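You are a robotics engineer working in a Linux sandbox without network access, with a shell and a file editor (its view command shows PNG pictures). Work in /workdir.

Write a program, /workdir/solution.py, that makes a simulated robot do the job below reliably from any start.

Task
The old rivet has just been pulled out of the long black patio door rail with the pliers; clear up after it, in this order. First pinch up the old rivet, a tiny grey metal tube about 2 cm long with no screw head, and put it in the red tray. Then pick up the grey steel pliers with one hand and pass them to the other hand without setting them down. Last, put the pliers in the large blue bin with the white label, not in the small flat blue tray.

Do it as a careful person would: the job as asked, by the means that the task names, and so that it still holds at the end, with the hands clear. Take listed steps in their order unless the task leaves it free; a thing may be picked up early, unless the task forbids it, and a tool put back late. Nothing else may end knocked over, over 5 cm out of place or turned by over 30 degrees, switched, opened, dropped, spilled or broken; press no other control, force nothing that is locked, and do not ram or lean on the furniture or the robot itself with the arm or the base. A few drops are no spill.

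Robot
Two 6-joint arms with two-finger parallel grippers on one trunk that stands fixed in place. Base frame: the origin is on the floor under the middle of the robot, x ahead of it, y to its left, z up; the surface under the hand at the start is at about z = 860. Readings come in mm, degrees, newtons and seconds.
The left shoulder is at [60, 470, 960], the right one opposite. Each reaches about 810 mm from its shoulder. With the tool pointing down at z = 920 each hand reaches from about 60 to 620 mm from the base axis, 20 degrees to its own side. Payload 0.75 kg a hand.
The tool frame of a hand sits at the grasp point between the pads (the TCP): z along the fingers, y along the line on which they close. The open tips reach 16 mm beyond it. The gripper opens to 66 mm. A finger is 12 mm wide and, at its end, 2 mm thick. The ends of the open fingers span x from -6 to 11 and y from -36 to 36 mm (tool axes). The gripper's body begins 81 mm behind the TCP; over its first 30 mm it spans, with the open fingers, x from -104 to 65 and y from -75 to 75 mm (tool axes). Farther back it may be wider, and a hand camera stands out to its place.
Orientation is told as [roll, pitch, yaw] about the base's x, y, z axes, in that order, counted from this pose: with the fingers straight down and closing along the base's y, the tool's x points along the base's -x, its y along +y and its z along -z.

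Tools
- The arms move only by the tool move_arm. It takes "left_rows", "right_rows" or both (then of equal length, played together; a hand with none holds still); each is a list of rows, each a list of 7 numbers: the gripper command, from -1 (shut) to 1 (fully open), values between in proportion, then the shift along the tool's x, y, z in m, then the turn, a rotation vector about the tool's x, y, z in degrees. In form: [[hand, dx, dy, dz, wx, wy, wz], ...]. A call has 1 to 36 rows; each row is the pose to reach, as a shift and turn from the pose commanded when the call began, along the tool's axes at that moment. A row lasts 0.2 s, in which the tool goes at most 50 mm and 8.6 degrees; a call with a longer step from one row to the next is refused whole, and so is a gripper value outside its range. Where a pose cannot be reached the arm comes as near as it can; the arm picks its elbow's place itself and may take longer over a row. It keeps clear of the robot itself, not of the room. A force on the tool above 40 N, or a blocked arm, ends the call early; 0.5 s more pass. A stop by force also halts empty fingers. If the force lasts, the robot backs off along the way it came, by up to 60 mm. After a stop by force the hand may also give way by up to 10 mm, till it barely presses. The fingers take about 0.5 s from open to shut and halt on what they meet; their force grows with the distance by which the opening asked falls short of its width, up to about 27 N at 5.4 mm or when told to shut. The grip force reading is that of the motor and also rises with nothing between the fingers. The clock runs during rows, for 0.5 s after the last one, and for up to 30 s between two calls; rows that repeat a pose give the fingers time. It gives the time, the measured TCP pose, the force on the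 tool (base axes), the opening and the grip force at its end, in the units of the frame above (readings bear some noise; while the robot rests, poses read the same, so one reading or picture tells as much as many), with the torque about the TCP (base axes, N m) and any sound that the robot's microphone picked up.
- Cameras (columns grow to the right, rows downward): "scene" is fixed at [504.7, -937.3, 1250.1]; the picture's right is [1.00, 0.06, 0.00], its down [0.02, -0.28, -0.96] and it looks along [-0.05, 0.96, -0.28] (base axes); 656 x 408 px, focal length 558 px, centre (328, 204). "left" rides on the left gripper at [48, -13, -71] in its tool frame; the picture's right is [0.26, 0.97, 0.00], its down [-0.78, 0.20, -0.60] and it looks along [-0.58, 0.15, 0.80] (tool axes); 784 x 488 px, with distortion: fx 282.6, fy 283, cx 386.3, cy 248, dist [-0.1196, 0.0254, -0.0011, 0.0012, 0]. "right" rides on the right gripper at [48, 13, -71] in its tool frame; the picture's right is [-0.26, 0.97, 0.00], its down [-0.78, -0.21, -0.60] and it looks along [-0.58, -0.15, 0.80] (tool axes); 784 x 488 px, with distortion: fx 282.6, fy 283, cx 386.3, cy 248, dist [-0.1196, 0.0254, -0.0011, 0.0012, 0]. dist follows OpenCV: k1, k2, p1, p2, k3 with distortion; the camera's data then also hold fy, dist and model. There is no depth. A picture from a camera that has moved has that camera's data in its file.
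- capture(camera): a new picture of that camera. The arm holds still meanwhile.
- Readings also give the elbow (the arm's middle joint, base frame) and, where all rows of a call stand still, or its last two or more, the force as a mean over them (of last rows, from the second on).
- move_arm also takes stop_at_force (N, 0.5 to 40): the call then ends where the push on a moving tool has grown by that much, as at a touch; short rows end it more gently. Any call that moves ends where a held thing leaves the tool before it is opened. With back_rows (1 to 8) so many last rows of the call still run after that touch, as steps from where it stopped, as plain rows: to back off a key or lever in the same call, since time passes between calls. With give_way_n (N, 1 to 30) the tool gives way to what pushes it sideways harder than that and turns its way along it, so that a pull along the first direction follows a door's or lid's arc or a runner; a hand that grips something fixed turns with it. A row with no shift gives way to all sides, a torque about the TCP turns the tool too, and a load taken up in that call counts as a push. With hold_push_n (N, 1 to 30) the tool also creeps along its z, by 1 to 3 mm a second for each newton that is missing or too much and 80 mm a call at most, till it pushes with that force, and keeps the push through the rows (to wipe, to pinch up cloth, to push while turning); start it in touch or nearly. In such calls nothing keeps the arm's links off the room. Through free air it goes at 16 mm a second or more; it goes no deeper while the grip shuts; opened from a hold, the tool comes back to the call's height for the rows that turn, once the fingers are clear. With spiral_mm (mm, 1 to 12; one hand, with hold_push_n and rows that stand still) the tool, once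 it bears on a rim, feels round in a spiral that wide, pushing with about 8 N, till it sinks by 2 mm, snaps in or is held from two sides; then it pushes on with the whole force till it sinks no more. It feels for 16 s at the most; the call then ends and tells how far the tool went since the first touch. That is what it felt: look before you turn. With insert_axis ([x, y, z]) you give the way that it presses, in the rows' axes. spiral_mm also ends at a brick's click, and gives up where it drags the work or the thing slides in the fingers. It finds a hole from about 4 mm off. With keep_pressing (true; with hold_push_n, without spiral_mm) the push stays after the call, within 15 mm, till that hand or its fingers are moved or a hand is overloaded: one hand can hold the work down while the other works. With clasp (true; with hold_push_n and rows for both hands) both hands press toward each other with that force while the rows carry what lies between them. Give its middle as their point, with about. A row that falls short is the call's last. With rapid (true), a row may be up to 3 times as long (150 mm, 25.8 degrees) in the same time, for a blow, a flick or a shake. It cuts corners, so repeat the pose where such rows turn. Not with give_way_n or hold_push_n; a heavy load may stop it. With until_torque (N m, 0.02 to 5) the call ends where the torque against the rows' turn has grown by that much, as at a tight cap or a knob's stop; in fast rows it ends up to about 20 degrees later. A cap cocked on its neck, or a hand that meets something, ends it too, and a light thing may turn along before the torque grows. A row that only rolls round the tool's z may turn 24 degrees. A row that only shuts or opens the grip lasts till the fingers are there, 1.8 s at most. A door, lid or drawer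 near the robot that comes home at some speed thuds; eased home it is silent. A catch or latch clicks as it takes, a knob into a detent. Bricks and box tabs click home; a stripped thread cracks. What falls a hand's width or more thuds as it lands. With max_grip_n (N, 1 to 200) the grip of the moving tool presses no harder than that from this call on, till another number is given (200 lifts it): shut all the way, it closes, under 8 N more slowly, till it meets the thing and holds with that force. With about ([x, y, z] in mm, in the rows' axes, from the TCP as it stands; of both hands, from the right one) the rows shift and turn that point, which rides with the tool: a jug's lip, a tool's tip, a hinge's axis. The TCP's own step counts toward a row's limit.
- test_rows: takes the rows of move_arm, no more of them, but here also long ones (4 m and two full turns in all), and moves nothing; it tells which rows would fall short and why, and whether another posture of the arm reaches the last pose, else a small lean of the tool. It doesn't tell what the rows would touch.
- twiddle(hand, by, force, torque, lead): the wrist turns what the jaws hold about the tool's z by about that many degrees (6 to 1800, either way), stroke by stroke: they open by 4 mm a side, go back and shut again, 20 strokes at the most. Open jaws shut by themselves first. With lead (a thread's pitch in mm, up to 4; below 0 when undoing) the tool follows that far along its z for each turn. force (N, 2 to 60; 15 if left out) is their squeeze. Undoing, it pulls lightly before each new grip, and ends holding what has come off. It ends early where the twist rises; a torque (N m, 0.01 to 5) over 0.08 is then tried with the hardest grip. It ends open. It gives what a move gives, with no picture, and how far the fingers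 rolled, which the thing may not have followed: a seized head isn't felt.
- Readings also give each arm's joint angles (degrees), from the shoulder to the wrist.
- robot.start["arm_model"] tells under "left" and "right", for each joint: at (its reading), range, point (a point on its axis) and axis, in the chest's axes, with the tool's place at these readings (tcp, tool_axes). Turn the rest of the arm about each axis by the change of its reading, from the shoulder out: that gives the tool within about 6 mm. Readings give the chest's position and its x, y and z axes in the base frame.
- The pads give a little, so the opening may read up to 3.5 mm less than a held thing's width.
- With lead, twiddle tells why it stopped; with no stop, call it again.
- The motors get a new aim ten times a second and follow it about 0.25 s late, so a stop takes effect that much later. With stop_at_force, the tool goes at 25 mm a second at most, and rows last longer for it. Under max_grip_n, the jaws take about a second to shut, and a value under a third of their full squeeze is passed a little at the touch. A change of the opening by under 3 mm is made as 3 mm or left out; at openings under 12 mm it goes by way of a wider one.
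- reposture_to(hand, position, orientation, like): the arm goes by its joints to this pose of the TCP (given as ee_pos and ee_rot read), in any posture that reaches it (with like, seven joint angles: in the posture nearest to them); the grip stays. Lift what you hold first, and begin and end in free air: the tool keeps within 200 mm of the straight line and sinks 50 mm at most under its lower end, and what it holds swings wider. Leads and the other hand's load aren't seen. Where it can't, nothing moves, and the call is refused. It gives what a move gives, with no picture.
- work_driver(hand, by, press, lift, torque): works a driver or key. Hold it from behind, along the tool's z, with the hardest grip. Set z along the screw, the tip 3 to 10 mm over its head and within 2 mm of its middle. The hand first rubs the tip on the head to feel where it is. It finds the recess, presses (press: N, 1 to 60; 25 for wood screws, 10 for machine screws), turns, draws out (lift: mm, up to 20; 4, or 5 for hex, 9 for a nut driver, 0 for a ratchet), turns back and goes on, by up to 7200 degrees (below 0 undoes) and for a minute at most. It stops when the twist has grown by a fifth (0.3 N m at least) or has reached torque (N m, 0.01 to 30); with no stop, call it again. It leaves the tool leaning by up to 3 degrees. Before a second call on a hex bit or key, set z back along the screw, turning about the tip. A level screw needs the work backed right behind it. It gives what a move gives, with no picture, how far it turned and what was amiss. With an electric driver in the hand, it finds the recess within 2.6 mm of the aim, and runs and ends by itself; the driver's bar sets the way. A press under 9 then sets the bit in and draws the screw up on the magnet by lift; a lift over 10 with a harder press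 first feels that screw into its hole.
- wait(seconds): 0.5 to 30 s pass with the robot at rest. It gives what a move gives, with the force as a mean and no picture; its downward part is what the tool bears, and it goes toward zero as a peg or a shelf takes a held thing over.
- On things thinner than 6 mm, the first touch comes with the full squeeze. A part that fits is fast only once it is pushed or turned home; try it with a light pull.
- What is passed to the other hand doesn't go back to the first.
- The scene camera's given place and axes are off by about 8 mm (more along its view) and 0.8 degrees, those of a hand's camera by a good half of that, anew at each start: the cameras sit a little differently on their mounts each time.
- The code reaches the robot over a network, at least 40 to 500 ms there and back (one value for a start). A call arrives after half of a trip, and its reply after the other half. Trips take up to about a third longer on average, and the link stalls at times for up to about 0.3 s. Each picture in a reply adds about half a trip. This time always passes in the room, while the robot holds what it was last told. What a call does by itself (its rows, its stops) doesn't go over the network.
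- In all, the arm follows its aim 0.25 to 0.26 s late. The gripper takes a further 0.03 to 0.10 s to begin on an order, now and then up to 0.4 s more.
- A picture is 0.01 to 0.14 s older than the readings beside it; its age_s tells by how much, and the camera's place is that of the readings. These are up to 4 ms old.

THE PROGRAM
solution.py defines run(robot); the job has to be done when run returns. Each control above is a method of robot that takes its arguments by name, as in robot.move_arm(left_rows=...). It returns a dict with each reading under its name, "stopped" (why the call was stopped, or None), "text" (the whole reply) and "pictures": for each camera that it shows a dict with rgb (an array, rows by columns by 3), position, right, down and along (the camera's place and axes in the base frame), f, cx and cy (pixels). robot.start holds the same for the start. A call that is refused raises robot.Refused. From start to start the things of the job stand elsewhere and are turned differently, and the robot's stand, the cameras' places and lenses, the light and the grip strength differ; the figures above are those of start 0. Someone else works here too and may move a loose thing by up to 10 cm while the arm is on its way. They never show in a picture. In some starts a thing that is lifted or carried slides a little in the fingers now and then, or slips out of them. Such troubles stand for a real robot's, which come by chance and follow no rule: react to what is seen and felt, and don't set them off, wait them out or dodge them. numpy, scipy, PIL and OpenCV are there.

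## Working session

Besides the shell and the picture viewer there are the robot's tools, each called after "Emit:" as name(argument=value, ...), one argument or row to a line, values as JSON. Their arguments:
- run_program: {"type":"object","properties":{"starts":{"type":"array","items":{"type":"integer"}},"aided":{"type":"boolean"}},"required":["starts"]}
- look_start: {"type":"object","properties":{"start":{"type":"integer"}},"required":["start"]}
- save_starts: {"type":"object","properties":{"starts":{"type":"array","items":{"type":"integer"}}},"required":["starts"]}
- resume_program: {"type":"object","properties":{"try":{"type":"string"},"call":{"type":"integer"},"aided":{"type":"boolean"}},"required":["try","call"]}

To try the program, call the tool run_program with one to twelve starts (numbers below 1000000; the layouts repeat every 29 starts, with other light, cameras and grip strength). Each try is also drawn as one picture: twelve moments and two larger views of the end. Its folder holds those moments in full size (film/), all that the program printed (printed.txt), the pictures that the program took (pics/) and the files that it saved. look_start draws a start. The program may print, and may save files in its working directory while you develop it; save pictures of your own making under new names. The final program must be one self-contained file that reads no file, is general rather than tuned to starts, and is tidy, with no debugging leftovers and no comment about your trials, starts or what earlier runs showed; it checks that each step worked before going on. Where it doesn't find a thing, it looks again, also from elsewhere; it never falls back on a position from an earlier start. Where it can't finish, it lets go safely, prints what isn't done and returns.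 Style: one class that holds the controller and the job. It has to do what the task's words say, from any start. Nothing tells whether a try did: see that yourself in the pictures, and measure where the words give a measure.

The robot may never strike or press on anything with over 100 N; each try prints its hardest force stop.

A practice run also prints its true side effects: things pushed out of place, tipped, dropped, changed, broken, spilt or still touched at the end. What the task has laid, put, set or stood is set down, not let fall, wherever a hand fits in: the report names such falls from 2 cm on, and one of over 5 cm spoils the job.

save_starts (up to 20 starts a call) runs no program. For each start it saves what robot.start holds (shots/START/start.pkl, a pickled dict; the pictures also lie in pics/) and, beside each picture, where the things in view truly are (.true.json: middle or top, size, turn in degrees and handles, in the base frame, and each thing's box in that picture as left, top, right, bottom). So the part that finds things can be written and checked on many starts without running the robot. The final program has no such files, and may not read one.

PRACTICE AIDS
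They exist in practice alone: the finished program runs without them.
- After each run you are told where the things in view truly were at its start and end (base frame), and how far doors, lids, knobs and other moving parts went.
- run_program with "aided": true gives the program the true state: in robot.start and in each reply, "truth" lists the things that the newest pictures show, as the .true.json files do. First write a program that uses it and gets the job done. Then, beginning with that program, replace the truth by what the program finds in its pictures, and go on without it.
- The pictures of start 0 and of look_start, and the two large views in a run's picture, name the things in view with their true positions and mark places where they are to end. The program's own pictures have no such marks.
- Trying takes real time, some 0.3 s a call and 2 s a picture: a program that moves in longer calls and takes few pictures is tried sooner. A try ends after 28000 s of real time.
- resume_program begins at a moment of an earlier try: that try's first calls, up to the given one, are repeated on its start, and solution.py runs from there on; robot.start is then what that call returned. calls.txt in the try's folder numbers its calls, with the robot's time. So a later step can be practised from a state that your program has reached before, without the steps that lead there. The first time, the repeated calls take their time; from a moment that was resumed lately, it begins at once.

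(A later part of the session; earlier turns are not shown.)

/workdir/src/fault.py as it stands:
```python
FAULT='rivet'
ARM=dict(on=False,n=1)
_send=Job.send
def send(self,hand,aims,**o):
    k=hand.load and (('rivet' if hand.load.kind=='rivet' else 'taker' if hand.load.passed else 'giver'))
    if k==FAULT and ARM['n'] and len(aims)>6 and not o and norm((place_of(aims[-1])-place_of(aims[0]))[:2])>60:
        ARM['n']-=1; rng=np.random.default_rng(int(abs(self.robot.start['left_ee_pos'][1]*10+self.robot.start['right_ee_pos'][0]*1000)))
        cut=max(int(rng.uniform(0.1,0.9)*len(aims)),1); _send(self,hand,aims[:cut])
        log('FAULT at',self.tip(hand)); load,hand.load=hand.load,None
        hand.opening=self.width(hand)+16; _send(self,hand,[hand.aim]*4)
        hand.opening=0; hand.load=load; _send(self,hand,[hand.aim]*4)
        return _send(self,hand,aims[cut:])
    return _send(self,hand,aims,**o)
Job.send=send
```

```bash
cd /workdir/src; ls -la; wc -l geo.py see.py see_v5.py plan.py ctl.py dbg.py fault.py build.py; cat build.py
```

```text
total 472684
drwxr-xr-x 2 agent agent      4096 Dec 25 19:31 .
drwxr-xr-x 8 agent agent      4096 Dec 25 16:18 ..
-rw-r--r-- 1 agent agent     92410 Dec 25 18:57 boxes.pkl
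-rw-r--r-- 1 agent agent       193 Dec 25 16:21 build.py
-rw-r--r-- 1 agent agent     36648 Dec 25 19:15 ctl.py
-rw-r--r-- 1 agent agent     31803 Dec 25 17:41 ctl_v1.py
-rw-r--r-- 1 agent agent     34125 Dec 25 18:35 ctl_v2.py
-rw-r--r-- 1 agent agent     35060 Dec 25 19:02 ctl_v4.py
-rw-r--r-- 1 agent agent      3825 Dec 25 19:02 dbg.py
-rw-r--r-- 1 agent agent       982 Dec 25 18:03 fake.py
-rw-r--r-- 1 agent agent       826 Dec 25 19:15 fault.py
-rw-r--r-- 1 agent agent      5638 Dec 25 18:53 geo.py
-rw-r--r-- 1 agent agent      1967 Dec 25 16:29 half.png
-rwxr-xr-x 1 agent agent       268 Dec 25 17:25 lg.sh
-rw-r--r-- 1 agent agent    129391 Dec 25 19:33 m.png
-rw-r--r-- 1 agent agent    517003 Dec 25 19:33 m1.png
-rw-r--r-- 1 agent agent      1855 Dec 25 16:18 off.py
-rw-r--r-- 1 agent agent       471 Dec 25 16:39 off2.py
-rw-r--r-- 1 agent agent 108211999 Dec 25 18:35 passes.pkl
-rw-r--r-- 1 agent agent      3083 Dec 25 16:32 pl_off.py
-rw-r--r-- 1 agent agent      3988 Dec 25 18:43 plan.py
-rw-r--r-- 1 agent agent  57395716 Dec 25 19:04 pn.pkl
-rw-r--r-- 1 agent agent 317046537 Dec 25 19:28 rj.pkl
-rw-r--r-- 1 agent agent     78507 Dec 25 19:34 rr_see.pkl
-rw-r--r-- 1 agent agent     56491 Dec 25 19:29 rr_see_v5.pkl
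-rw-r--r-- 1 agent agent      1392 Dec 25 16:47 rv.py
-rw-r--r-- 1 agent agent       850 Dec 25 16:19 rvd.py
-rw-r--r-- 1 agent agent     24044 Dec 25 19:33 see.py
-rw-r--r-- 1 agent agent     18348 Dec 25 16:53 see_old.py
-rw-r--r-- 1 agent agent     20245 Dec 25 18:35 see_v2.py
-rw-r--r-- 1 agent agent     22569 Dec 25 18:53 see_v3.py
-rw-r--r-- 1 agent agent     23482 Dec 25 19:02 see_v4.py
-rw-r--r-- 1 agent agent     23502 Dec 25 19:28 see_v5.py
-rw-r--r-- 1 agent agent      1566 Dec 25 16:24 t1.py
-rw-r--r-- 1 agent agent       201 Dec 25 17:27 t10.py
-rw-r--r-- 1 agent agent       659 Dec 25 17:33 t11.py
-rw-r--r-- 1 agent agent       816 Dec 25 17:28 t12.py
-rw-r--r-- 1 agent agent      1070 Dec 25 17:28 t13.py
-rw-r--r-- 1 agent agent      9416 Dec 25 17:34 t14.out
-rw-r--r-- 1 agent agent      1645 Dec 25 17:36 t14.py
-rw-r--r-- 1 agent agent      1373 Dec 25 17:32 t15.py
-rw-r--r-- 1 agent agent       870 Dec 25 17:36 t16.py
-rw-r--r-- 1 agent agent       440 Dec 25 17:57 t17.py
-rw-r--r-- 1 agent agent       322 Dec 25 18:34 t18.py
-rw-r--r-- 1 agent agent      1295 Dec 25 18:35 t19.py
-rw-r--r-- 1 agent agent       980 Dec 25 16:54 t2.py
-rw-r--r-- 1 agent agent      1119 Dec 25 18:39 t20.py
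-rw-r--r-- 1 agent agent       737 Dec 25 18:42 t21.py
-rw-r--r-- 1 agent agent       540 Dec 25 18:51 t22.py
-rw-r--r-- 1 agent agent       545 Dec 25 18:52 t23.py
-rw-r--r-- 1 agent agent      1372 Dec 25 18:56 t24.py
-rw-r--r-- 1 agent agent      2045 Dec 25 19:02 t25.py
-rw-r--r-- 1 agent agent       178 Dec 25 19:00 t26.py
-rw-r--r-- 1 agent agent       825 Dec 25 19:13 t27.py
-rw-r--r-- 1 agent agent      1069 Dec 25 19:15 t28.py
-rw-r--r-- 1 agent agent       278 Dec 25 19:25 t29.py
-rw-r--r-- 1 agent agent      1020 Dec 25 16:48 t3.py
-rw-r--r-- 1 agent agent      1287 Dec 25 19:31 t30.py
-rw-r--r-- 1 agent agent      2685 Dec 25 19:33 t31.py
-rw-r--r-- 1 agent agent      1149 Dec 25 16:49 t4.py
-rw-r--r-- 1 agent agent       477 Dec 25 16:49 t5.py
-rw-r--r-- 1 agent agent      1298 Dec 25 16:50 t6.py
-rw-r--r-- 1 agent agent       388 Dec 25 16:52 t7.py
-rw-r--r-- 1 agent agent      2798 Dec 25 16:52 t8.py
-rw-r--r-- 1 agent agent      1371 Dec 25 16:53 t9.py
  155 geo.py
  428 see.py
  425 see_v5.py
   81 plan.py
  660 ctl.py
   58 dbg.py
   14 fault.py
    5 build.py
 1826 total
import sys,re
out=[]
for f in sys.argv[1:]:
    out+= [l for l in open('/workdir/src/'+f) if not re.match(r'from (geo|see|ctl|plan) import',l)]
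open('/workdir/solution.py','w').writelines(out)
```

```bash
cd /workdir/src; cat geo.py; cat see_v5.py
```

```text
"""Clear the bench: old rivet into the red tray, pliers from hand to hand and into the blue bin.

Lengths are in mm and angles in degrees. A pose is a 4 x 4 matrix, in the base frame unless said otherwise.
"""
from contextlib import suppress
from functools import partial
from itertools import product
from types import SimpleNamespace as Rec

import cv2
import numpy as np
from numpy.linalg import inv, norm
from scipy.ndimage import binary_fill_holes, map_coordinates
from scipy.optimize import least_squares
from scipy.signal import correlate
from scipy.spatial.transform import Rotation

BENCH_Z = 860.0
FULL_OPENING = 66.0
TIP = np.array([2.7, 0.0, 16.4])
JOINTS = [0, 1, 3, 4, 5, 6]
WRIST_REACH = 586.0
UP = np.array([0.0, 0.0, 1.0])


# Geometry

def unit(v):
    v = np.asarray(v, float)
    return v / np.maximum(norm(v, axis=-1, keepdims=True), 1e-9)


def pose(axes=np.eye(3), place=(0, 0, 0)):
    axes, place = np.asarray(axes, float), np.asarray(place, float)
    out = np.zeros(np.broadcast_shapes(axes.shape[:-2], place.shape[:-1]) + (4, 4))
    out[..., :3, :3], out[..., :3, 3], out[..., 3, 3] = axes, place, 1
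    return out


def vector(x, y, z):
    return np.stack(np.broadcast_arrays(x, y, z), -1).astype(float)


def shift(x=0, y=0, z=0):
    return pose(place=vector(x, y, z))


def spin(x=0, y=0, z=0):
    return pose(Rotation.from_rotvec(vector(x, y, z), degrees=True).as_matrix())


def nudge(six):
    return shift(*six[:3]) @ spin(*six[3:6])


def place_of(frame):
    return frame[..., :3, 3]


def turn_of(frame):
    return Rotation.from_matrix(frame[..., :3, :3]).as_rotvec(degrees=True)


def yaw_of(frame):
    return np.degrees(np.arctan2(frame[..., 1, 0], frame[..., 0, 0]))


def carry(frame, points):
    return points @ np.swapaxes(frame[..., :3, :3], -1, -2) + (place_of(frame) if frame.ndim == 2 else place_of(frame)[:, None])


def levelled(frame, z=BENCH_Z):
    return shift(frame[0, 3], frame[1, 3], z) @ spin(z=yaw_of(frame))


def grid(**ranges):
    """All combinations of the given values, one flat array per name."""
    columns = np.array(list(product(*ranges.values())), float).T
    return Rec(**dict(zip(ranges, columns)))


DOWN = spin(y=180)
TIP_TO_TOOL = shift(*-TIP)


def read_pose(reply, hand):
    axes = Rotation.from_euler('xyz', reply[hand + '_ee_rot'], degrees=True).as_matrix()
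    return pose(axes, reply[hand + '_ee_pos']) @ DOWN


# Arm kinematics

def chain_of(start, hand):
    model = start['arm_model'][hand]
    chest = pose(np.array(start['chest axes']).T, start['chest position'])
    points = carry(chest, np.array(model['point'])[JOINTS])
    upper, fore = points[2] - points[1], points[4] - points[2]
    side = np.sign(model['axis'][0][2])
    return Rec(shoulder=points[1], upper=norm(upper), fore=norm(fore), reach=WRIST_REACH,
               hand=norm(carry(chest, np.array(model['tcp'])) - points[4]),
               crook=model['at'][JOINTS[2]] - np.degrees(np.arccos(unit(upper) @ unit(fore))),
               sign=np.array([side, 1, 1, side, 1, side]), limits=np.array(model['range'], float)[JOINTS])


def euler(order, *angles):
    return Rotation.from_euler(order, np.stack(angles, -1), degrees=True).as_matrix()


def forward(chain, joints):
    q = np.moveaxis(joints * chain.sign, -1, 0)
    upper, fore = euler('ZY', q[0], q[1] + chain.crook), euler('ZY', q[0], q[1] + q[2])
    tool = fore @ euler('ZYZ', *q[3:])
    return pose(tool, chain.shoulder + chain.upper * upper[..., 2] + chain.fore * fore[..., 2] + chain.hand * tool[..., 2])


def inverse(chain, tool):
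    """Joint angles for tool poses, and the room that is left to the arm's limits (below 0: out of reach)."""
    wrist = place_of(tool) - chain.hand * tool[..., :3, 2] - chain.shoulder
    span, a, b = norm(wrist, axis=-1), chain.upper, chain.fore
    bend = np.arccos(np.clip((span ** 2 - a * a - b * b) / (2 * a * b), -1, 1))
    lean = np.arctan2(norm(wrist[..., :2], axis=-1), wrist[..., 2]) - np.arctan2(b * np.sin(bend), a + b * np.cos(bend))
    swing = np.arctan2(wrist[..., 1], wrist[..., 0])
    m = np.swapaxes(euler('ZY', np.degrees(swing), np.degrees(lean + bend)), -1, -2) @ tool[..., :3, :3]
    q = np.stack([swing, lean, bend, np.arctan2(m[..., 1, 2], m[..., 0, 2]), np.arccos(np.clip(m[..., 2, 2], -1, 1)),
                  np.arctan2(m[..., 2, 1], -m[..., 2, 0])], -1)
    q = (np.degrees(q) + [0, -chain.crook, chain.crook, 0, 0, 0]) * chain.sign
    slack = np.minimum(q - chain.limits[:, 0], chain.limits[:, 1] - q)[..., [0, 1, 3, 4, 5]].min(-1)
    return q, np.minimum(chain.reach - span, 2 * np.minimum(slack - 3, q[..., 4] - 8))


def within_reach(chain, tool):
    """The same fingertip places, with the tool leant toward the shoulder as far as the arm's length demands."""
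    tip = tool[..., :3, :3] @ TIP + place_of(tool)
    back, home = place_of(tool) - chain.hand * tool[..., :3, 2] - tip, chain.shoulder - tip
    a, b = norm(back, axis=-1), norm(home, axis=-1)
    angle = np.arccos(np.clip((unit(back) * unit(home)).sum(-1), -1, 1))
    allowed = np.arccos(np.clip((a * a + b * b - chain.reach ** 2) / (2 * a * b), -1, 1))
    turn = unit(np.cross(back, home)) * np.degrees(np.maximum(angle - allowed, 0))[..., None]
    return pose(place=tip) @ spin(*turn.T) @ pose(place=-tip) @ tool


def turned(axes, frame):
    """A frame turned where it stands."""
    return pose(axes @ frame[..., :3, :3], place_of(frame))


def apart(a, b):
    """The level distance between two frames."""
    return norm((place_of(a) - place_of(b))[..., :2], axis=-1)


def tilt_of(frame):
    return np.degrees(np.arccos(np.clip(frame[..., 2, 2], -1, 1)))


from geo import *
# Shapes. A finger's y counts outward from half the opening.

FINGER_EDGES = [((7.7, 0.1, 16.6), (-2.15, 0.0, 16.4), np.linspace(0.2, 0.8, 5)),
                ((-2.15, 0.0, 16.4), (-26.44, 6.73, -50.0), np.linspace(0.03, 0.9, 20)),
                ((16.91, 22.33, -30.0), (7.72, 2.18, 16.0), np.linspace(0.15, 0.96, 16))]
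FINGER_PARTS = [np.array([(7.7, 0, 16.5), (-2.2, 0, 16.5), (7.7, 2.2, 16.5), (-2.2, 2.2, 16.5), (17, 22.5, -30),
                          (-19, 22.5, -30), (18, 5.5, -38), (-26.6, 6.8, -52), (-26.6, 27, -52), (19, 26, -40)]),
                np.array([(x, y, z) for y in (6.5, 28) for x, z in
                          ((18, -37), (23, -42.5), (26, -46.5), (27, -51), (25.5, -55), (20, -66), (-26, -66), (-26.6, -52))])]
BOXES = {'tray': np.array([150.0, 120.0, 30.0]), 'bin': np.array([170.0, 200.0, 60.0])}
BOX_WALL = 3.0
RIVET_SIZE = np.array([23.0, 5.0])

# One half of the shut pliers, counter-clockwise, with the bolt at the origin and x toward the jaws.
PLIERS_EDGES = [[(41.5, 0.5), (41.8, 3)],
                [(41.5, 3.2), (36.2, 7), (29.5, 10.2), (22, 12.6), (13, 13.9), (-5, 13.9)],
                [(-33.2, -5), (-54, -12.4), (-74.1, -16.4), (-94, -19.1), (-114, -20.4), (-133.9, -20), (-152.9, -18.3)],
                [(-157.2, -20.7), (-157.2, -22.3)],
                [(-152.8, -22.3), (-133.9, -25.1), (-114, -25.6), (-94.1, -24.5), (-74.1, -22), (-54.1, -18.4),
                 (-31.9, -12.7), (-20, -12.9), (-8, -13.5)],
                [(16.3, 3.9), (22, 5.9), (27, 4.2)],
                [(31, 0.3), (40.5, 0.3)]]
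PLIERS_THICKNESS = 8.0
PLIERS_BLOCKS = [np.array(list(product(x, (-y, y), (-9, 9)))) for x, y in (((20, 44), 11), ((-30, 25), 16), ((-160, -30), 24))]
PLIERS_MIDDLE = -58.0
PLIERS_BALANCE = -42.0


def finger_points(points, side, width):
    return (points + [0, width / 2, 0]) * [1, side, 1]


def along_edges(corners, gap):
    """Points spread along a polyline, and its direction at each."""
    points, ways = [], []
    for a, b in zip(corners, corners[1:]):
        a, b = np.array(a, float), np.array(b, float)
        count = max(int(norm(b - a) / gap), 3)
        points.append(a + (np.arange(count)[:, None] + 0.5) / count * (b - a))
        ways.append(np.tile(unit(b - a), (count, 1)))
    return np.concatenate(points), np.concatenate(ways)


def box_corners(size, radius=7.5):
    angles = np.radians([quarter + part for quarter in (0, 90, 180, 270) for part in (0, 45, 90)])
    signs = np.repeat([(1, 1), (-1, 1), (-1, -1), (1, -1)], 3, 0)
    ring = signs * (size[:2] / 2 - radius) + radius * np.column_stack([np.cos(angles), np.sin(angles)])
    return np.array([(x, y, z) for z in (2.0, size[2]) for x, y in ring])


def box_outline(size, _, camera):
    """The silhouette of a box seen from a camera pose given in the box's frame."""
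    corners = box_corners(size)
    seen = carry(inv(camera), corners)
    hull = cv2.convexHull((seen[:, :2] / np.maximum(seen[:, 2:], 5)).astype(np.float32), returnPoints=False).ravel()
    points, ways = along_edges(corners[np.r_[hull, hull[0]]], 3.0)
    return points, ways, points - [0, 0, size[2] / 2], np.zeros_like(points)


def pliers_outline(hinge, camera, face=False):
    """The silhouette of the pliers, or the rim of their near face, and how its points move as the hinge opens by a degree."""
    points, ways = (np.concatenate(part) for part in zip(*(along_edges(edge, 2.5) for edge in PLIERS_EDGES)))
    lapped = (points[:, 0] > -31) & (points[:, 0] < 11)
    points, ways = (carry(spin(z=hinge / 2), np.pad(part, ((0, 0), (0, 1)))) for part in (points, ways))
    out, opening = np.cross(ways, UP), np.cross(UP, points) * np.radians(0.5)
    halves = []
    for flip in (np.ones(3), np.array([1, -1, -1])):
        eye = place_of(camera) * flip
        lower = ((((eye - points) * out).sum(1) > 0) & (not face)) == (eye[2] > 0)
        height = np.where(lower, np.where(lapped, 0, -0.5), 0.5) * PLIERS_THICKNESS
        halves.append(np.array([points + height[:, None] * UP, ways, out, opening]) * flip)
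    return np.concatenate(halves, 1)


def pliers_polygons(hinge):
    half = np.concatenate(PLIERS_EDGES[:5] + [[(11, -12), (11, 0)]] + PLIERS_EDGES[5:])
    half = carry(spin(z=hinge / 2), np.pad(half, ((0, 0), (0, 1))))[:, :2]
    return [half, half * [1, -1]]


def rectangle(size):
    return [np.array([(1, 1), (-1, 1), (-1, -1), (1, -1)]) * np.asarray(size[:2]) / 2]


# Pictures

def lens_of(picture):
    return Rec(focal=np.array([picture['f'], picture.get('fy', picture['f'])]), centre=np.array([picture['cx'], picture['cy']]),
               dist=np.array(picture.get('dist', np.zeros(5)), float), shape=picture['rgb'].shape[:2])


def camera_of(picture):
    u, _, v = np.linalg.svd(np.column_stack([picture['right'], picture['down'], picture['along']]))
    return pose(u @ v, picture['position'])


def to_pixels(lens, points):
    x, y = (np.clip(points[..., k] / np.maximum(points[..., 2], 1e-3), -4, 4) for k in (0, 1))
    k1, k2, p1, p2, k3 = lens.dist
    r = x * x + y * y
    gain = 1 + r * (k1 + r * (k2 + r * k3))
    bent = np.stack([x * gain + 2 * p1 * x * y + p2 * (r + 2 * x * x), y * gain + p1 * (r + 2 * y * y) + 2 * p2 * x * y], -1)
    return bent * lens.focal + lens.centre


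def disc(radius):
    return cv2.getStructuringElement(cv2.MORPH_ELLIPSE, (2 * radius + 1,) * 2)


def sample(image, pixels):
    return map_coordinates(image, [pixels[..., 1], pixels[..., 0]], order=1, mode='nearest')


def project(view, points):
    """The pixels of points, and whether the picture shows them clear of the fingers."""
    seen = carry(inv(view.camera), points)
    pixels = to_pixels(view.lens, seen)
    inside = ((pixels > 3) & (pixels < np.array(view.lens.shape[::-1]) - 4)).all(-1)
    ahead = seen[..., 2] > np.maximum(15, 0.4 * norm(seen[..., :2], axis=-1))
    return pixels, inside & ahead & (sample(view.hidden, pixels) < 0.5)


def pixel_size(view, frame):
    return norm(place_of(frame) - place_of(view.camera)) / view.lens.focal[0]


def cover(lens, camera, parts):
    """The pixels that convex parts take up in a camera's picture."""
    mask = np.zeros(lens.shape, np.uint8)
    for part in parts:
        seen = carry(inv(camera), part)
        seen = seen[seen[:, 2] > 2]
        hull = cv2.convexHull((seen[:, :2] / seen[:, 2:]).astype(np.float32))[:, 0]
        border = np.concatenate([np.linspace(a, b, 60) for a, b in zip(hull, np.roll(hull, -1, 0))])
        pixels = to_pixels(lens, np.pad(border, ((0, 0), (0, 1)), constant_values=1))
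        cv2.fillPoly(mask, [np.round(np.clip(pixels, -3000, 3000)).astype(np.int32)], 1)
    return mask.astype(np.float32)


def make_view(picture, tool, mount, width, held=()):
    """A picture with its maps: log brightness, and how much each pixel looks like the tray, the bin, steel or clutter.

    The steel has an olive tint; on the tray and the bin it is what lacks their colour. The solid maps have such gaps filled.
    """
    lens = lens_of(picture)
    rgb = cv2.GaussianBlur(picture['rgb'].astype(np.float32), (0, 0), 0.9) + 4
    fingers = [finger_points(part, side, width) for side, part in product((-1, 1), FINGER_PARTS)]
    hidden, grey = cv2.dilate(cover(lens, mount, [*fingers, *held]), disc(4)), rgb.mean(2)
    plain = (hidden < 0.5) & (np.ptp(rgb, axis=2) < 0.25 * grey)
    white = np.median(rgb[plain & (grey >= np.median(grey[plain]))], 0) if plain.any() else np.full(3, 128, np.float32)
    rgb *= white.mean() / white
    red, green, blue = cv2.split(rgb)
    olive = np.log(green) - 0.35 * np.log(red) - 0.65 * np.log(blue)
    lit = np.clip((rgb.max(2) - 25) / 20, 0, 1)
    redness = (red - green) / (red + green) - 2 * np.maximum(np.abs(green - blue) / (green + blue) - 0.15, 0)
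    blueness = (blue - red) / (blue + red) - 2 * np.maximum((red - green) / (red + green), 0)
    view = Rec(lens=lens, tool=tool, camera=tool @ mount, hidden=hidden, light=np.log(grey),
               tray=np.clip((redness - 0.09) / 0.18, 0, 1) * lit, bin=np.clip((blueness - 0.1) / 0.14, 0, 1) * lit,
               steel=np.clip(olive / 0.09, -0.3, 1.3) * lit, solid={})
    for kind in BOXES:
        colour = getattr(view, kind)
        area = binary_fill_holes(cv2.morphologyEx((colour > 0.25).astype(np.uint8), cv2.MORPH_CLOSE, disc(7)))
        area = cv2.erode(area.astype(np.uint8), disc(2)) > 0
        view.steel, view.solid[kind] = np.where(area, 1 - colour, view.steel), np.where(area, 1, colour)
    odd = (grey < 0.35 * white.mean()) | (np.ptp(rgb, axis=2) > 0.4 * grey)
    view.clutter = (odd & (view.tray < 0.3) & (view.bin < 0.3)).astype(np.float32)
    return view


def peer_into(view, box, kind):
    """A view cut down to what shows through the opening of a box."""
    rim = box_corners(BOXES[kind] - [2 * BOX_WALL, 2 * BOX_WALL, 0])[12:]
    return Rec(**{**vars(view), 'hidden': np.maximum(view.hidden, 1 - cover(view.lens, view.camera, [carry(box, rim)]))})


def strongest_edges(image, pixels, normals, reach, rising=0.0):
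    """Along each normal, the place where the image falls most steeply, and by how much. A rise counts by the given share."""
    steps = np.linspace(-reach, reach, 41)
    spots = pixels[:, None] + steps[:, None] * normals[:, None]
    drop = sample(image, spots - normals[:, None]) - sample(image, spots + normals[:, None])
    drop = np.maximum(drop, -rising * drop)
    best = (drop * (1 - 0.4 * (steps / reach) ** 2 * (reach > 3))).argmax(1)
    rows = np.arange(len(best))
    return spots[rows, best], drop[rows, best] * (best > 0) * (best < len(steps) - 1)


def calibrate_mount(picture, mount, width):
    """The camera's true pose on the gripper, from the edges of the fingers, and the share of them that fit."""
    lens, points, ahead, sides = lens_of(picture), [], [], []
    for side, (a, b, parts) in product((-1, 1), FINGER_EDGES):
        for store, offset in ((points, 0), (ahead, 0.01)):
            store.append(finger_points(a + (parts[:, None] + offset) * np.subtract(b, a), side, width))
        sides += [side] * len(parts)
    points, ahead, sides = np.concatenate(points), np.concatenate(ahead), np.array(sides)

    def outline(camera):
        pixels = to_pixels(lens, carry(inv(camera), points))
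        way = unit(to_pixels(lens, carry(inv(camera), ahead)) - pixels)
        return pixels, way[..., ::-1] * [-1, 1] * sides[:, None]

    def mounted(six):
        return shift(*six[:3]) @ mount @ spin(*six[3:])

    dark = -cv2.GaussianBlur(picture['rgb'].mean(2).astype(np.float32), (0, 0), 0.8)
    trial = grid(x=np.arange(-13, 14), y=np.arange(-13, 14), z=np.arange(-16, 17, 2))
    pixels, normals = outline(shift(trial.x, trial.y, trial.z) @ mount)
    root = np.sqrt(-dark)
    best = np.clip(sample(root, pixels + 3 * normals) - sample(root, pixels - 3 * normals), -2, 3).sum(1).argmax()
    six = np.array([trial.x[best], trial.y[best], trial.z[best], 0, 0, 0])
    for reach in (7, 4, 2):
        edges, drop = strongest_edges(dark, *outline(mounted(six)), reach)

        def misfit(six):
            pixels, normals = outline(mounted(six))
            return np.r_[((edges - pixels) * normals).sum(1) * (drop > 8) / 0.3, six / [4, 4, 5, 0.45, 0.45, 0.45]]

        fit = least_squares(misfit, six, loss='cauchy')
        six = fit.x
    return mounted(six), ((drop > 8) & (np.abs(fit.fun[:-6]) < 2)).reshape(2, -1).mean(1).min()


def flatten(view, image, plane, half, step):
    """An image as it lies on a plane, seen square on, and where the picture shows that plane."""
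    ticks = np.arange(-(half // step), half // step + 1) * step
    pixels, seen = project(view, carry(plane, vector(ticks[None], ticks[:, None], 0)))
    return cv2.remap(image, pixels.astype(np.float32), None, cv2.INTER_LINEAR), seen


def edge_ways(image, faint):
    """The edges of an image as complex numbers that tell their direction, whichever side is the brighter."""
    rows, columns = np.gradient(image.astype(np.float32))
    return (columns + 1j * rows) ** 2 / (columns ** 2 + rows ** 2 + faint ** 2)


def match_shape(evidence, step, polygons, band, yaws, radius=np.inf, count=1):
    """The best places for a shape on a map of edge_ways, or on one that is 1 where it fits, -1 where not and 0 where unknown."""
    half = int((max(norm(p, axis=1).max() for p in polygons) + band) / step) + 2
    scores = []
    for yaw in yaws:
        inside = np.zeros((2 * half + 1,) * 2, np.uint8)
        for polygon in polygons:
            turned = polygon @ spin(z=yaw)[:2, :2].T / step + half
            cv2.fillPoly(inside, [np.round(turned * 16).astype(np.int32)], 1, shift=4)
        around = cv2.dilate(inside, disc(round(band / step))) - inside
        stencil = inside / inside.sum() - around / around.sum()
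        if np.iscomplexobj(evidence):
            stencil = edge_ways(cv2.GaussianBlur(inside * 1.0, (0, 0), 0.5), 0.3)
        scores.append(correlate(evidence, stencil / np.abs(stencil).sum(), 'same', 'fft').real)
    ticks = (np.arange(len(evidence)) - len(evidence) // 2) * step
    x, y = np.meshgrid(ticks, ticks)
    best, turn = np.where(np.hypot(x, y) <= radius, np.max(scores, 0), -1), np.argmax(scores, 0)
    found = []
    for _ in range(count):
        at = np.unravel_index(best.argmax(), best.shape)
        found.append((float(best[at]), shift(x[at], y[at]) @ spin(z=yaws[turn[at]])))
        best[np.hypot(x - x[at], y - y[at]) < half * step] = -1
    return found


def fit_outline(view, image, outline, frame, hinge, doubt, reaches, rising=0.0):
    """Move a model until its silhouette lies on the edges of an image.

    doubt tells how far the frame may be off in height and in tilt about the point under the hand.
    """
    pivot = shift(*carry(inv(frame), place_of(view.tool))[:2])
    spread = np.array([40, 40, doubt[0], doubt[1], doubt[1], 8, 6])
    change = np.zeros(7)

    def moved(change):
        return frame @ pivot @ nudge(change) @ inv(pivot)

    for reach in reaches:
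        now, opened = moved(change), change[6]
        points, ways, out, opening = outline(hinge + opened, inv(now) @ view.camera)
        pixels, shown = project(view, carry(now, points))
        ahead = project(view, carry(now, points + 0.1 * ways))[0] - pixels
        normals = unit(ahead)[:, ::-1] * [1, -1]
        normals *= np.sign(((project(view, carry(now, points + 0.1 * unit(out)))[0] - pixels) * normals).sum(1))[:, None]
        edges, drop = strongest_edges(image, pixels, normals, reach, rising)
        good = shown & (drop > 0.12) & (sample(view.hidden, edges + 2 * normals) < 0.5)
        slack = np.hypot(1, 0.4 * view.lens.focal[0] / norm(points - place_of(inv(now) @ view.camera), axis=1))

        def misfit(change):
            seen = carry(inv(view.camera) @ moved(change), points + (change[6] - opened) * opening)
            return ((edges - to_pixels(view.lens, seen)) * normals).sum(1) / slack

        for _ in range(4):
            gaps = misfit(change)
            slopes = np.column_stack([(misfit(change + step) - gaps) / 0.01 for step in 0.01 * np.eye(7)])
            weights = good / (1 + (3 * gaps / reach) ** 2) / max(reach, 2) ** 2
            change -= np.linalg.solve(slopes.T @ (weights[:, None] * slopes) + np.diag(spread ** -2.0),
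                                      slopes.T @ (weights * gaps) + change / spread ** 2)
    close = good & (np.abs(misfit(change)) < 1.3)
    return Rec(pose=moved(change), hinge=hinge + change[6], shown=shown.mean(), fit=close.sum() / max(shown.sum(), 1),
               gain=norm(ahead, axis=1) @ (2 * close - shown))


def find_box(view, kind, plane, radius, doubt, known, least=0.28):
    """The tray or the bin within a radius of a plane's origin, or None unless the least share of its outline is seen.

    A corner alone fits either way round, so the known pose is preferred.
    """
    size, step, image = BOXES[kind], 4.0, view.solid[kind]
    (low, low_seen), (high, high_seen) = (flatten(view, image, plane @ shift(z=z), radius + 150, step) for z in (4, size[2]))
    evidence = np.where(low_seen & (low < 0.5) | high_seen & (high < 0.5), -1, 1.0 * high_seen)
    starts = [] if known is None else [(levelled(known), 1.1)]
    for yaws in np.arange(0, 180, 5).reshape(2, -1):
        score, spot = match_shape(evidence, step, rectangle(size), 20, yaws, radius)[0]
        starts += [(plane @ spot @ shift(x, y), 1) for x, y in ((0, 0), (12, 0), (-12, 0), (0, 12), (0, -12)) if score > 0.2]
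    fits = [(fit_outline(view, image, partial(box_outline, size), start, 0, doubt, (20, 12, 8, 4, 2)), bias) for start, bias in starts]
    box, _ = max(fits, key=lambda pair: pair[0].gain * pair[1], default=(None, 0))
    return box if box and box.fit > 0.65 and box.fit * box.shown > least else None


def pliers_guesses(evidence, step, plane, radius, turn, hinges):
    """Rough poses of the pliers on a map of a plane, one for each opening of the hinge, the likeliest first."""
    guesses = []
    for hinge in hinges:
        polygons = [polygon - [PLIERS_MIDDLE, 0] for polygon in pliers_polygons(hinge)]
        score, spot = match_shape(evidence, step, polygons, 8, np.arange(-turn, turn + 1, 5), radius)[0]
        guesses.append(Rec(score=score, hinge=hinge, pose=plane @ spot @ shift(-PLIERS_MIDDLE)))
    return sorted(guesses, key=lambda guess: -guess.score)


def pliers_by_colour(view, frames, radius, turn=180, hinges=(2, 11, 22), doubt=(4, 2.5)):
    """The pliers within a radius and a turn of one of the frames where they may lie, found by their colour, or None."""
    guesses, fits, step = [], [], 2.0
    for frame in frames:
        plane = frame @ shift(PLIERS_MIDDLE)
        steel, seen = flatten(view, view.steel, plane, radius + 120, step)
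        guesses += pliers_guesses((2 * np.clip(steel, 0, 1) - 1) * seen, step, plane, radius, turn, hinges)
    for guess in sorted(guesses, key=lambda guess: -guess.score)[:3]:
        if guess.score > 0.12:
            scale = 150 / max(norm(place_of(guess.pose) - place_of(view.camera)), 100)
            reaches = (max(10 * scale, 4), max(6 * scale, 3), 3, 2, 2)
            fits.append(fit_outline(view, view.steel, pliers_outline, guess.pose, guess.hinge, doubt, reaches))
    return max((fit for fit in fits if fit.fit > 0.55 and fit.shown > 0.35), key=lambda fit: fit.gain, default=None)


def pliers_by_edges(view, frames, radius, turn, hinges, doubt):
    """The same by the edges of their near face: in the air the walls have their colour, and in the bin they mirror its blue."""
    fits, step = [], 2.0
    for frame in frames:
        plane = frame @ shift(PLIERS_MIDDLE)
        light, seen = flatten(view, view.light, plane @ shift(z=PLIERS_THICKNESS / 2), radius + 120, step)
        edges = edge_ways(light, 0.04) * cv2.erode(seen.astype(np.uint8), disc(1))
        for guess in pliers_guesses(edges, step, plane, radius, turn, hinges)[:2]:
            fits.append(fit_outline(view, 3 * view.light, partial(pliers_outline, face=True), guess.pose, guess.hinge, doubt,
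                                    (8, 6, 4, 3, 2, 2), rising=0.5))
    return max((fit for fit in fits if fit.fit > 0.55 and fit.shown > 0.4), key=lambda fit: fit.gain, default=None)


def follow_pliers(view, pliers, radius):
    """A better pose for pliers in the air whose pose is roughly known; the known one if the view shows none."""
    trial = grid(depth=(-radius / 2, 0, radius / 2), droop=(-6, 0, 6))
    frames = pliers.pose @ shift(PLIERS_MIDDLE, 0, trial.depth) @ spin(y=trial.droop) @ shift(-PLIERS_MIDDLE)
    found = pliers_by_edges(view, frames, radius, 5, (pliers.hinge,), (radius / 3, 4))
    return found if found and found.fit > 0.62 else pliers


def foreign_area(view, box, kind):
    """How many square mm of the floor of the tray or the bin are seen to lack its colour."""
    colour, seen = flatten(peer_into(view, box, kind), getattr(view, kind), box @ shift(z=BOX_WALL + 3), 100, 1.0)
    y, x = np.abs(np.indices(colour.shape) - len(colour) // 2)
    floor = (x < BOXES[kind][0] / 2) & (y < BOXES[kind][1] / 2) & (cv2.erode(seen.astype(np.uint8), disc(2)) > 0)
    return (floor & (colour < 0.5)).sum()


def fine_edges(view, plane, half, step):
    """How sharp the edges on a plane are, with soft shadows left out, and where the picture shows that plane."""
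    light, seen = flatten(view, view.light, plane, half, step)
    narrow, wide = 0.33 / step, (1 + 0.8 * pixel_size(view, plane)) / step
    fine = cv2.GaussianBlur(light, (0, 0), narrow) - cv2.GaussianBlur(light, (0, 0), wide)
    seen = cv2.erode(seen.astype(np.uint8), disc(round(wide))) > 0
    return np.hypot(*np.gradient(fine)) * wide * seen, seen


def find_rivets(view, plane, radius):
    """Small bars that stand out from an even ground near a plane's origin, the likeliest first."""
    plane = plane @ shift(z=RIVET_SIZE[1] / 2)
    slope, seen = fine_edges(view, plane, radius + 25, 1.0)
    slope = cv2.morphologyEx(slope, cv2.MORPH_CLOSE, disc(2))
    evidence = (2 * np.clip(slope / (0.015 + 6 * np.median(slope[seen] if seen.any() else 1)), 0, 1) - 1) * seen
    rivets = []
    for score, spot in match_shape(evidence, 1.0, rectangle(RIVET_SIZE + 1.5), 6, np.arange(0, 180, 10), radius, 12):
        rivet = measure_rivet(view, plane @ spot) if score > 0.42 else None
        if rivet:
            rivet.score = score
            rivets.append(rivet)
    return sorted(rivets, key=lambda rivet: rivet.crowd + abs(rivet.length - RIVET_SIZE[0]) / 30 - rivet.score / 2)


def measure_rivet(view, frame):
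    """Centre and turn a frame on the sharp edges of a small bar; None unless it is grey, stands alone and has the rivet's size."""
    step, half = 0.33, 22
    for _ in range(4):
        slope, seen = fine_edges(view, frame, half, step)
        y, x = (np.indices(slope.shape) - len(slope) // 2) * step
        window = seen & (np.abs(x) < 16) & (np.abs(y) < 6.5)
        if window.sum() < 2000:
            return None
        slope /= np.percentile(slope[window], 95) + 1e-6
        weight = np.clip(slope - 0.4, 0, 0.3) * window
        points = np.column_stack([x[weight > 0], y[weight > 0]])
        if len(points) < 20:
            return None
        moments = np.cov(points.T, aweights=weight[weight > 0])
        turn = spin(z=np.degrees(np.arctan2(2 * moments[0, 1], moments[0, 0] - moments[1, 1])) / 2)
        along, across = (points @ turn[:2, :2]).T
        low, high = np.column_stack([np.percentile(along, (1, 99)), np.percentile(across, (3, 97))])
        frame = frame @ turn @ shift(*(low + high) / 2)
    blur = 3 * pixel_size(view, frame)
    length, width = high - low - blur
    ends = max((slope[(side * x > 14 + blur) & (np.abs(y) < 5)] > 0.4).mean() for side in (-1, 1))
    sides = sorted((slope[(side * y > 6 + blur) & (np.abs(y) < 14) & (np.abs(x) < 18)] > 0.4).mean() for side in (-1, 1))
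    middle = project(view, carry(frame, vector(np.linspace(-8, 8, 9), 0, 0)))[0]
    colour = max(sample(view.tray, middle).mean(), sample(view.bin, middle).mean())
    light = flatten(view, view.light, frame, half, step)[0]
    core = np.percentile(light[(np.abs(x) < 9) & (np.abs(y) < 2)], 90)
    flanks = [light[(np.abs(x) < 9) & (np.abs(side * y - 4 - blur / 3) < 0.5)].mean() for side in (-1, 1)]
    alone = ends < 0.08 and sides[0] < 0.03 and np.ptp(flanks) < min(0.6, 0.4 + core - max(flanks))
    if alone and 18 < length < 28 and 1 < width < 7.5 and colour < 0.75:
        return Rec(pose=frame, length=length, width=width, crowd=ends + sides[1])
    return None
```

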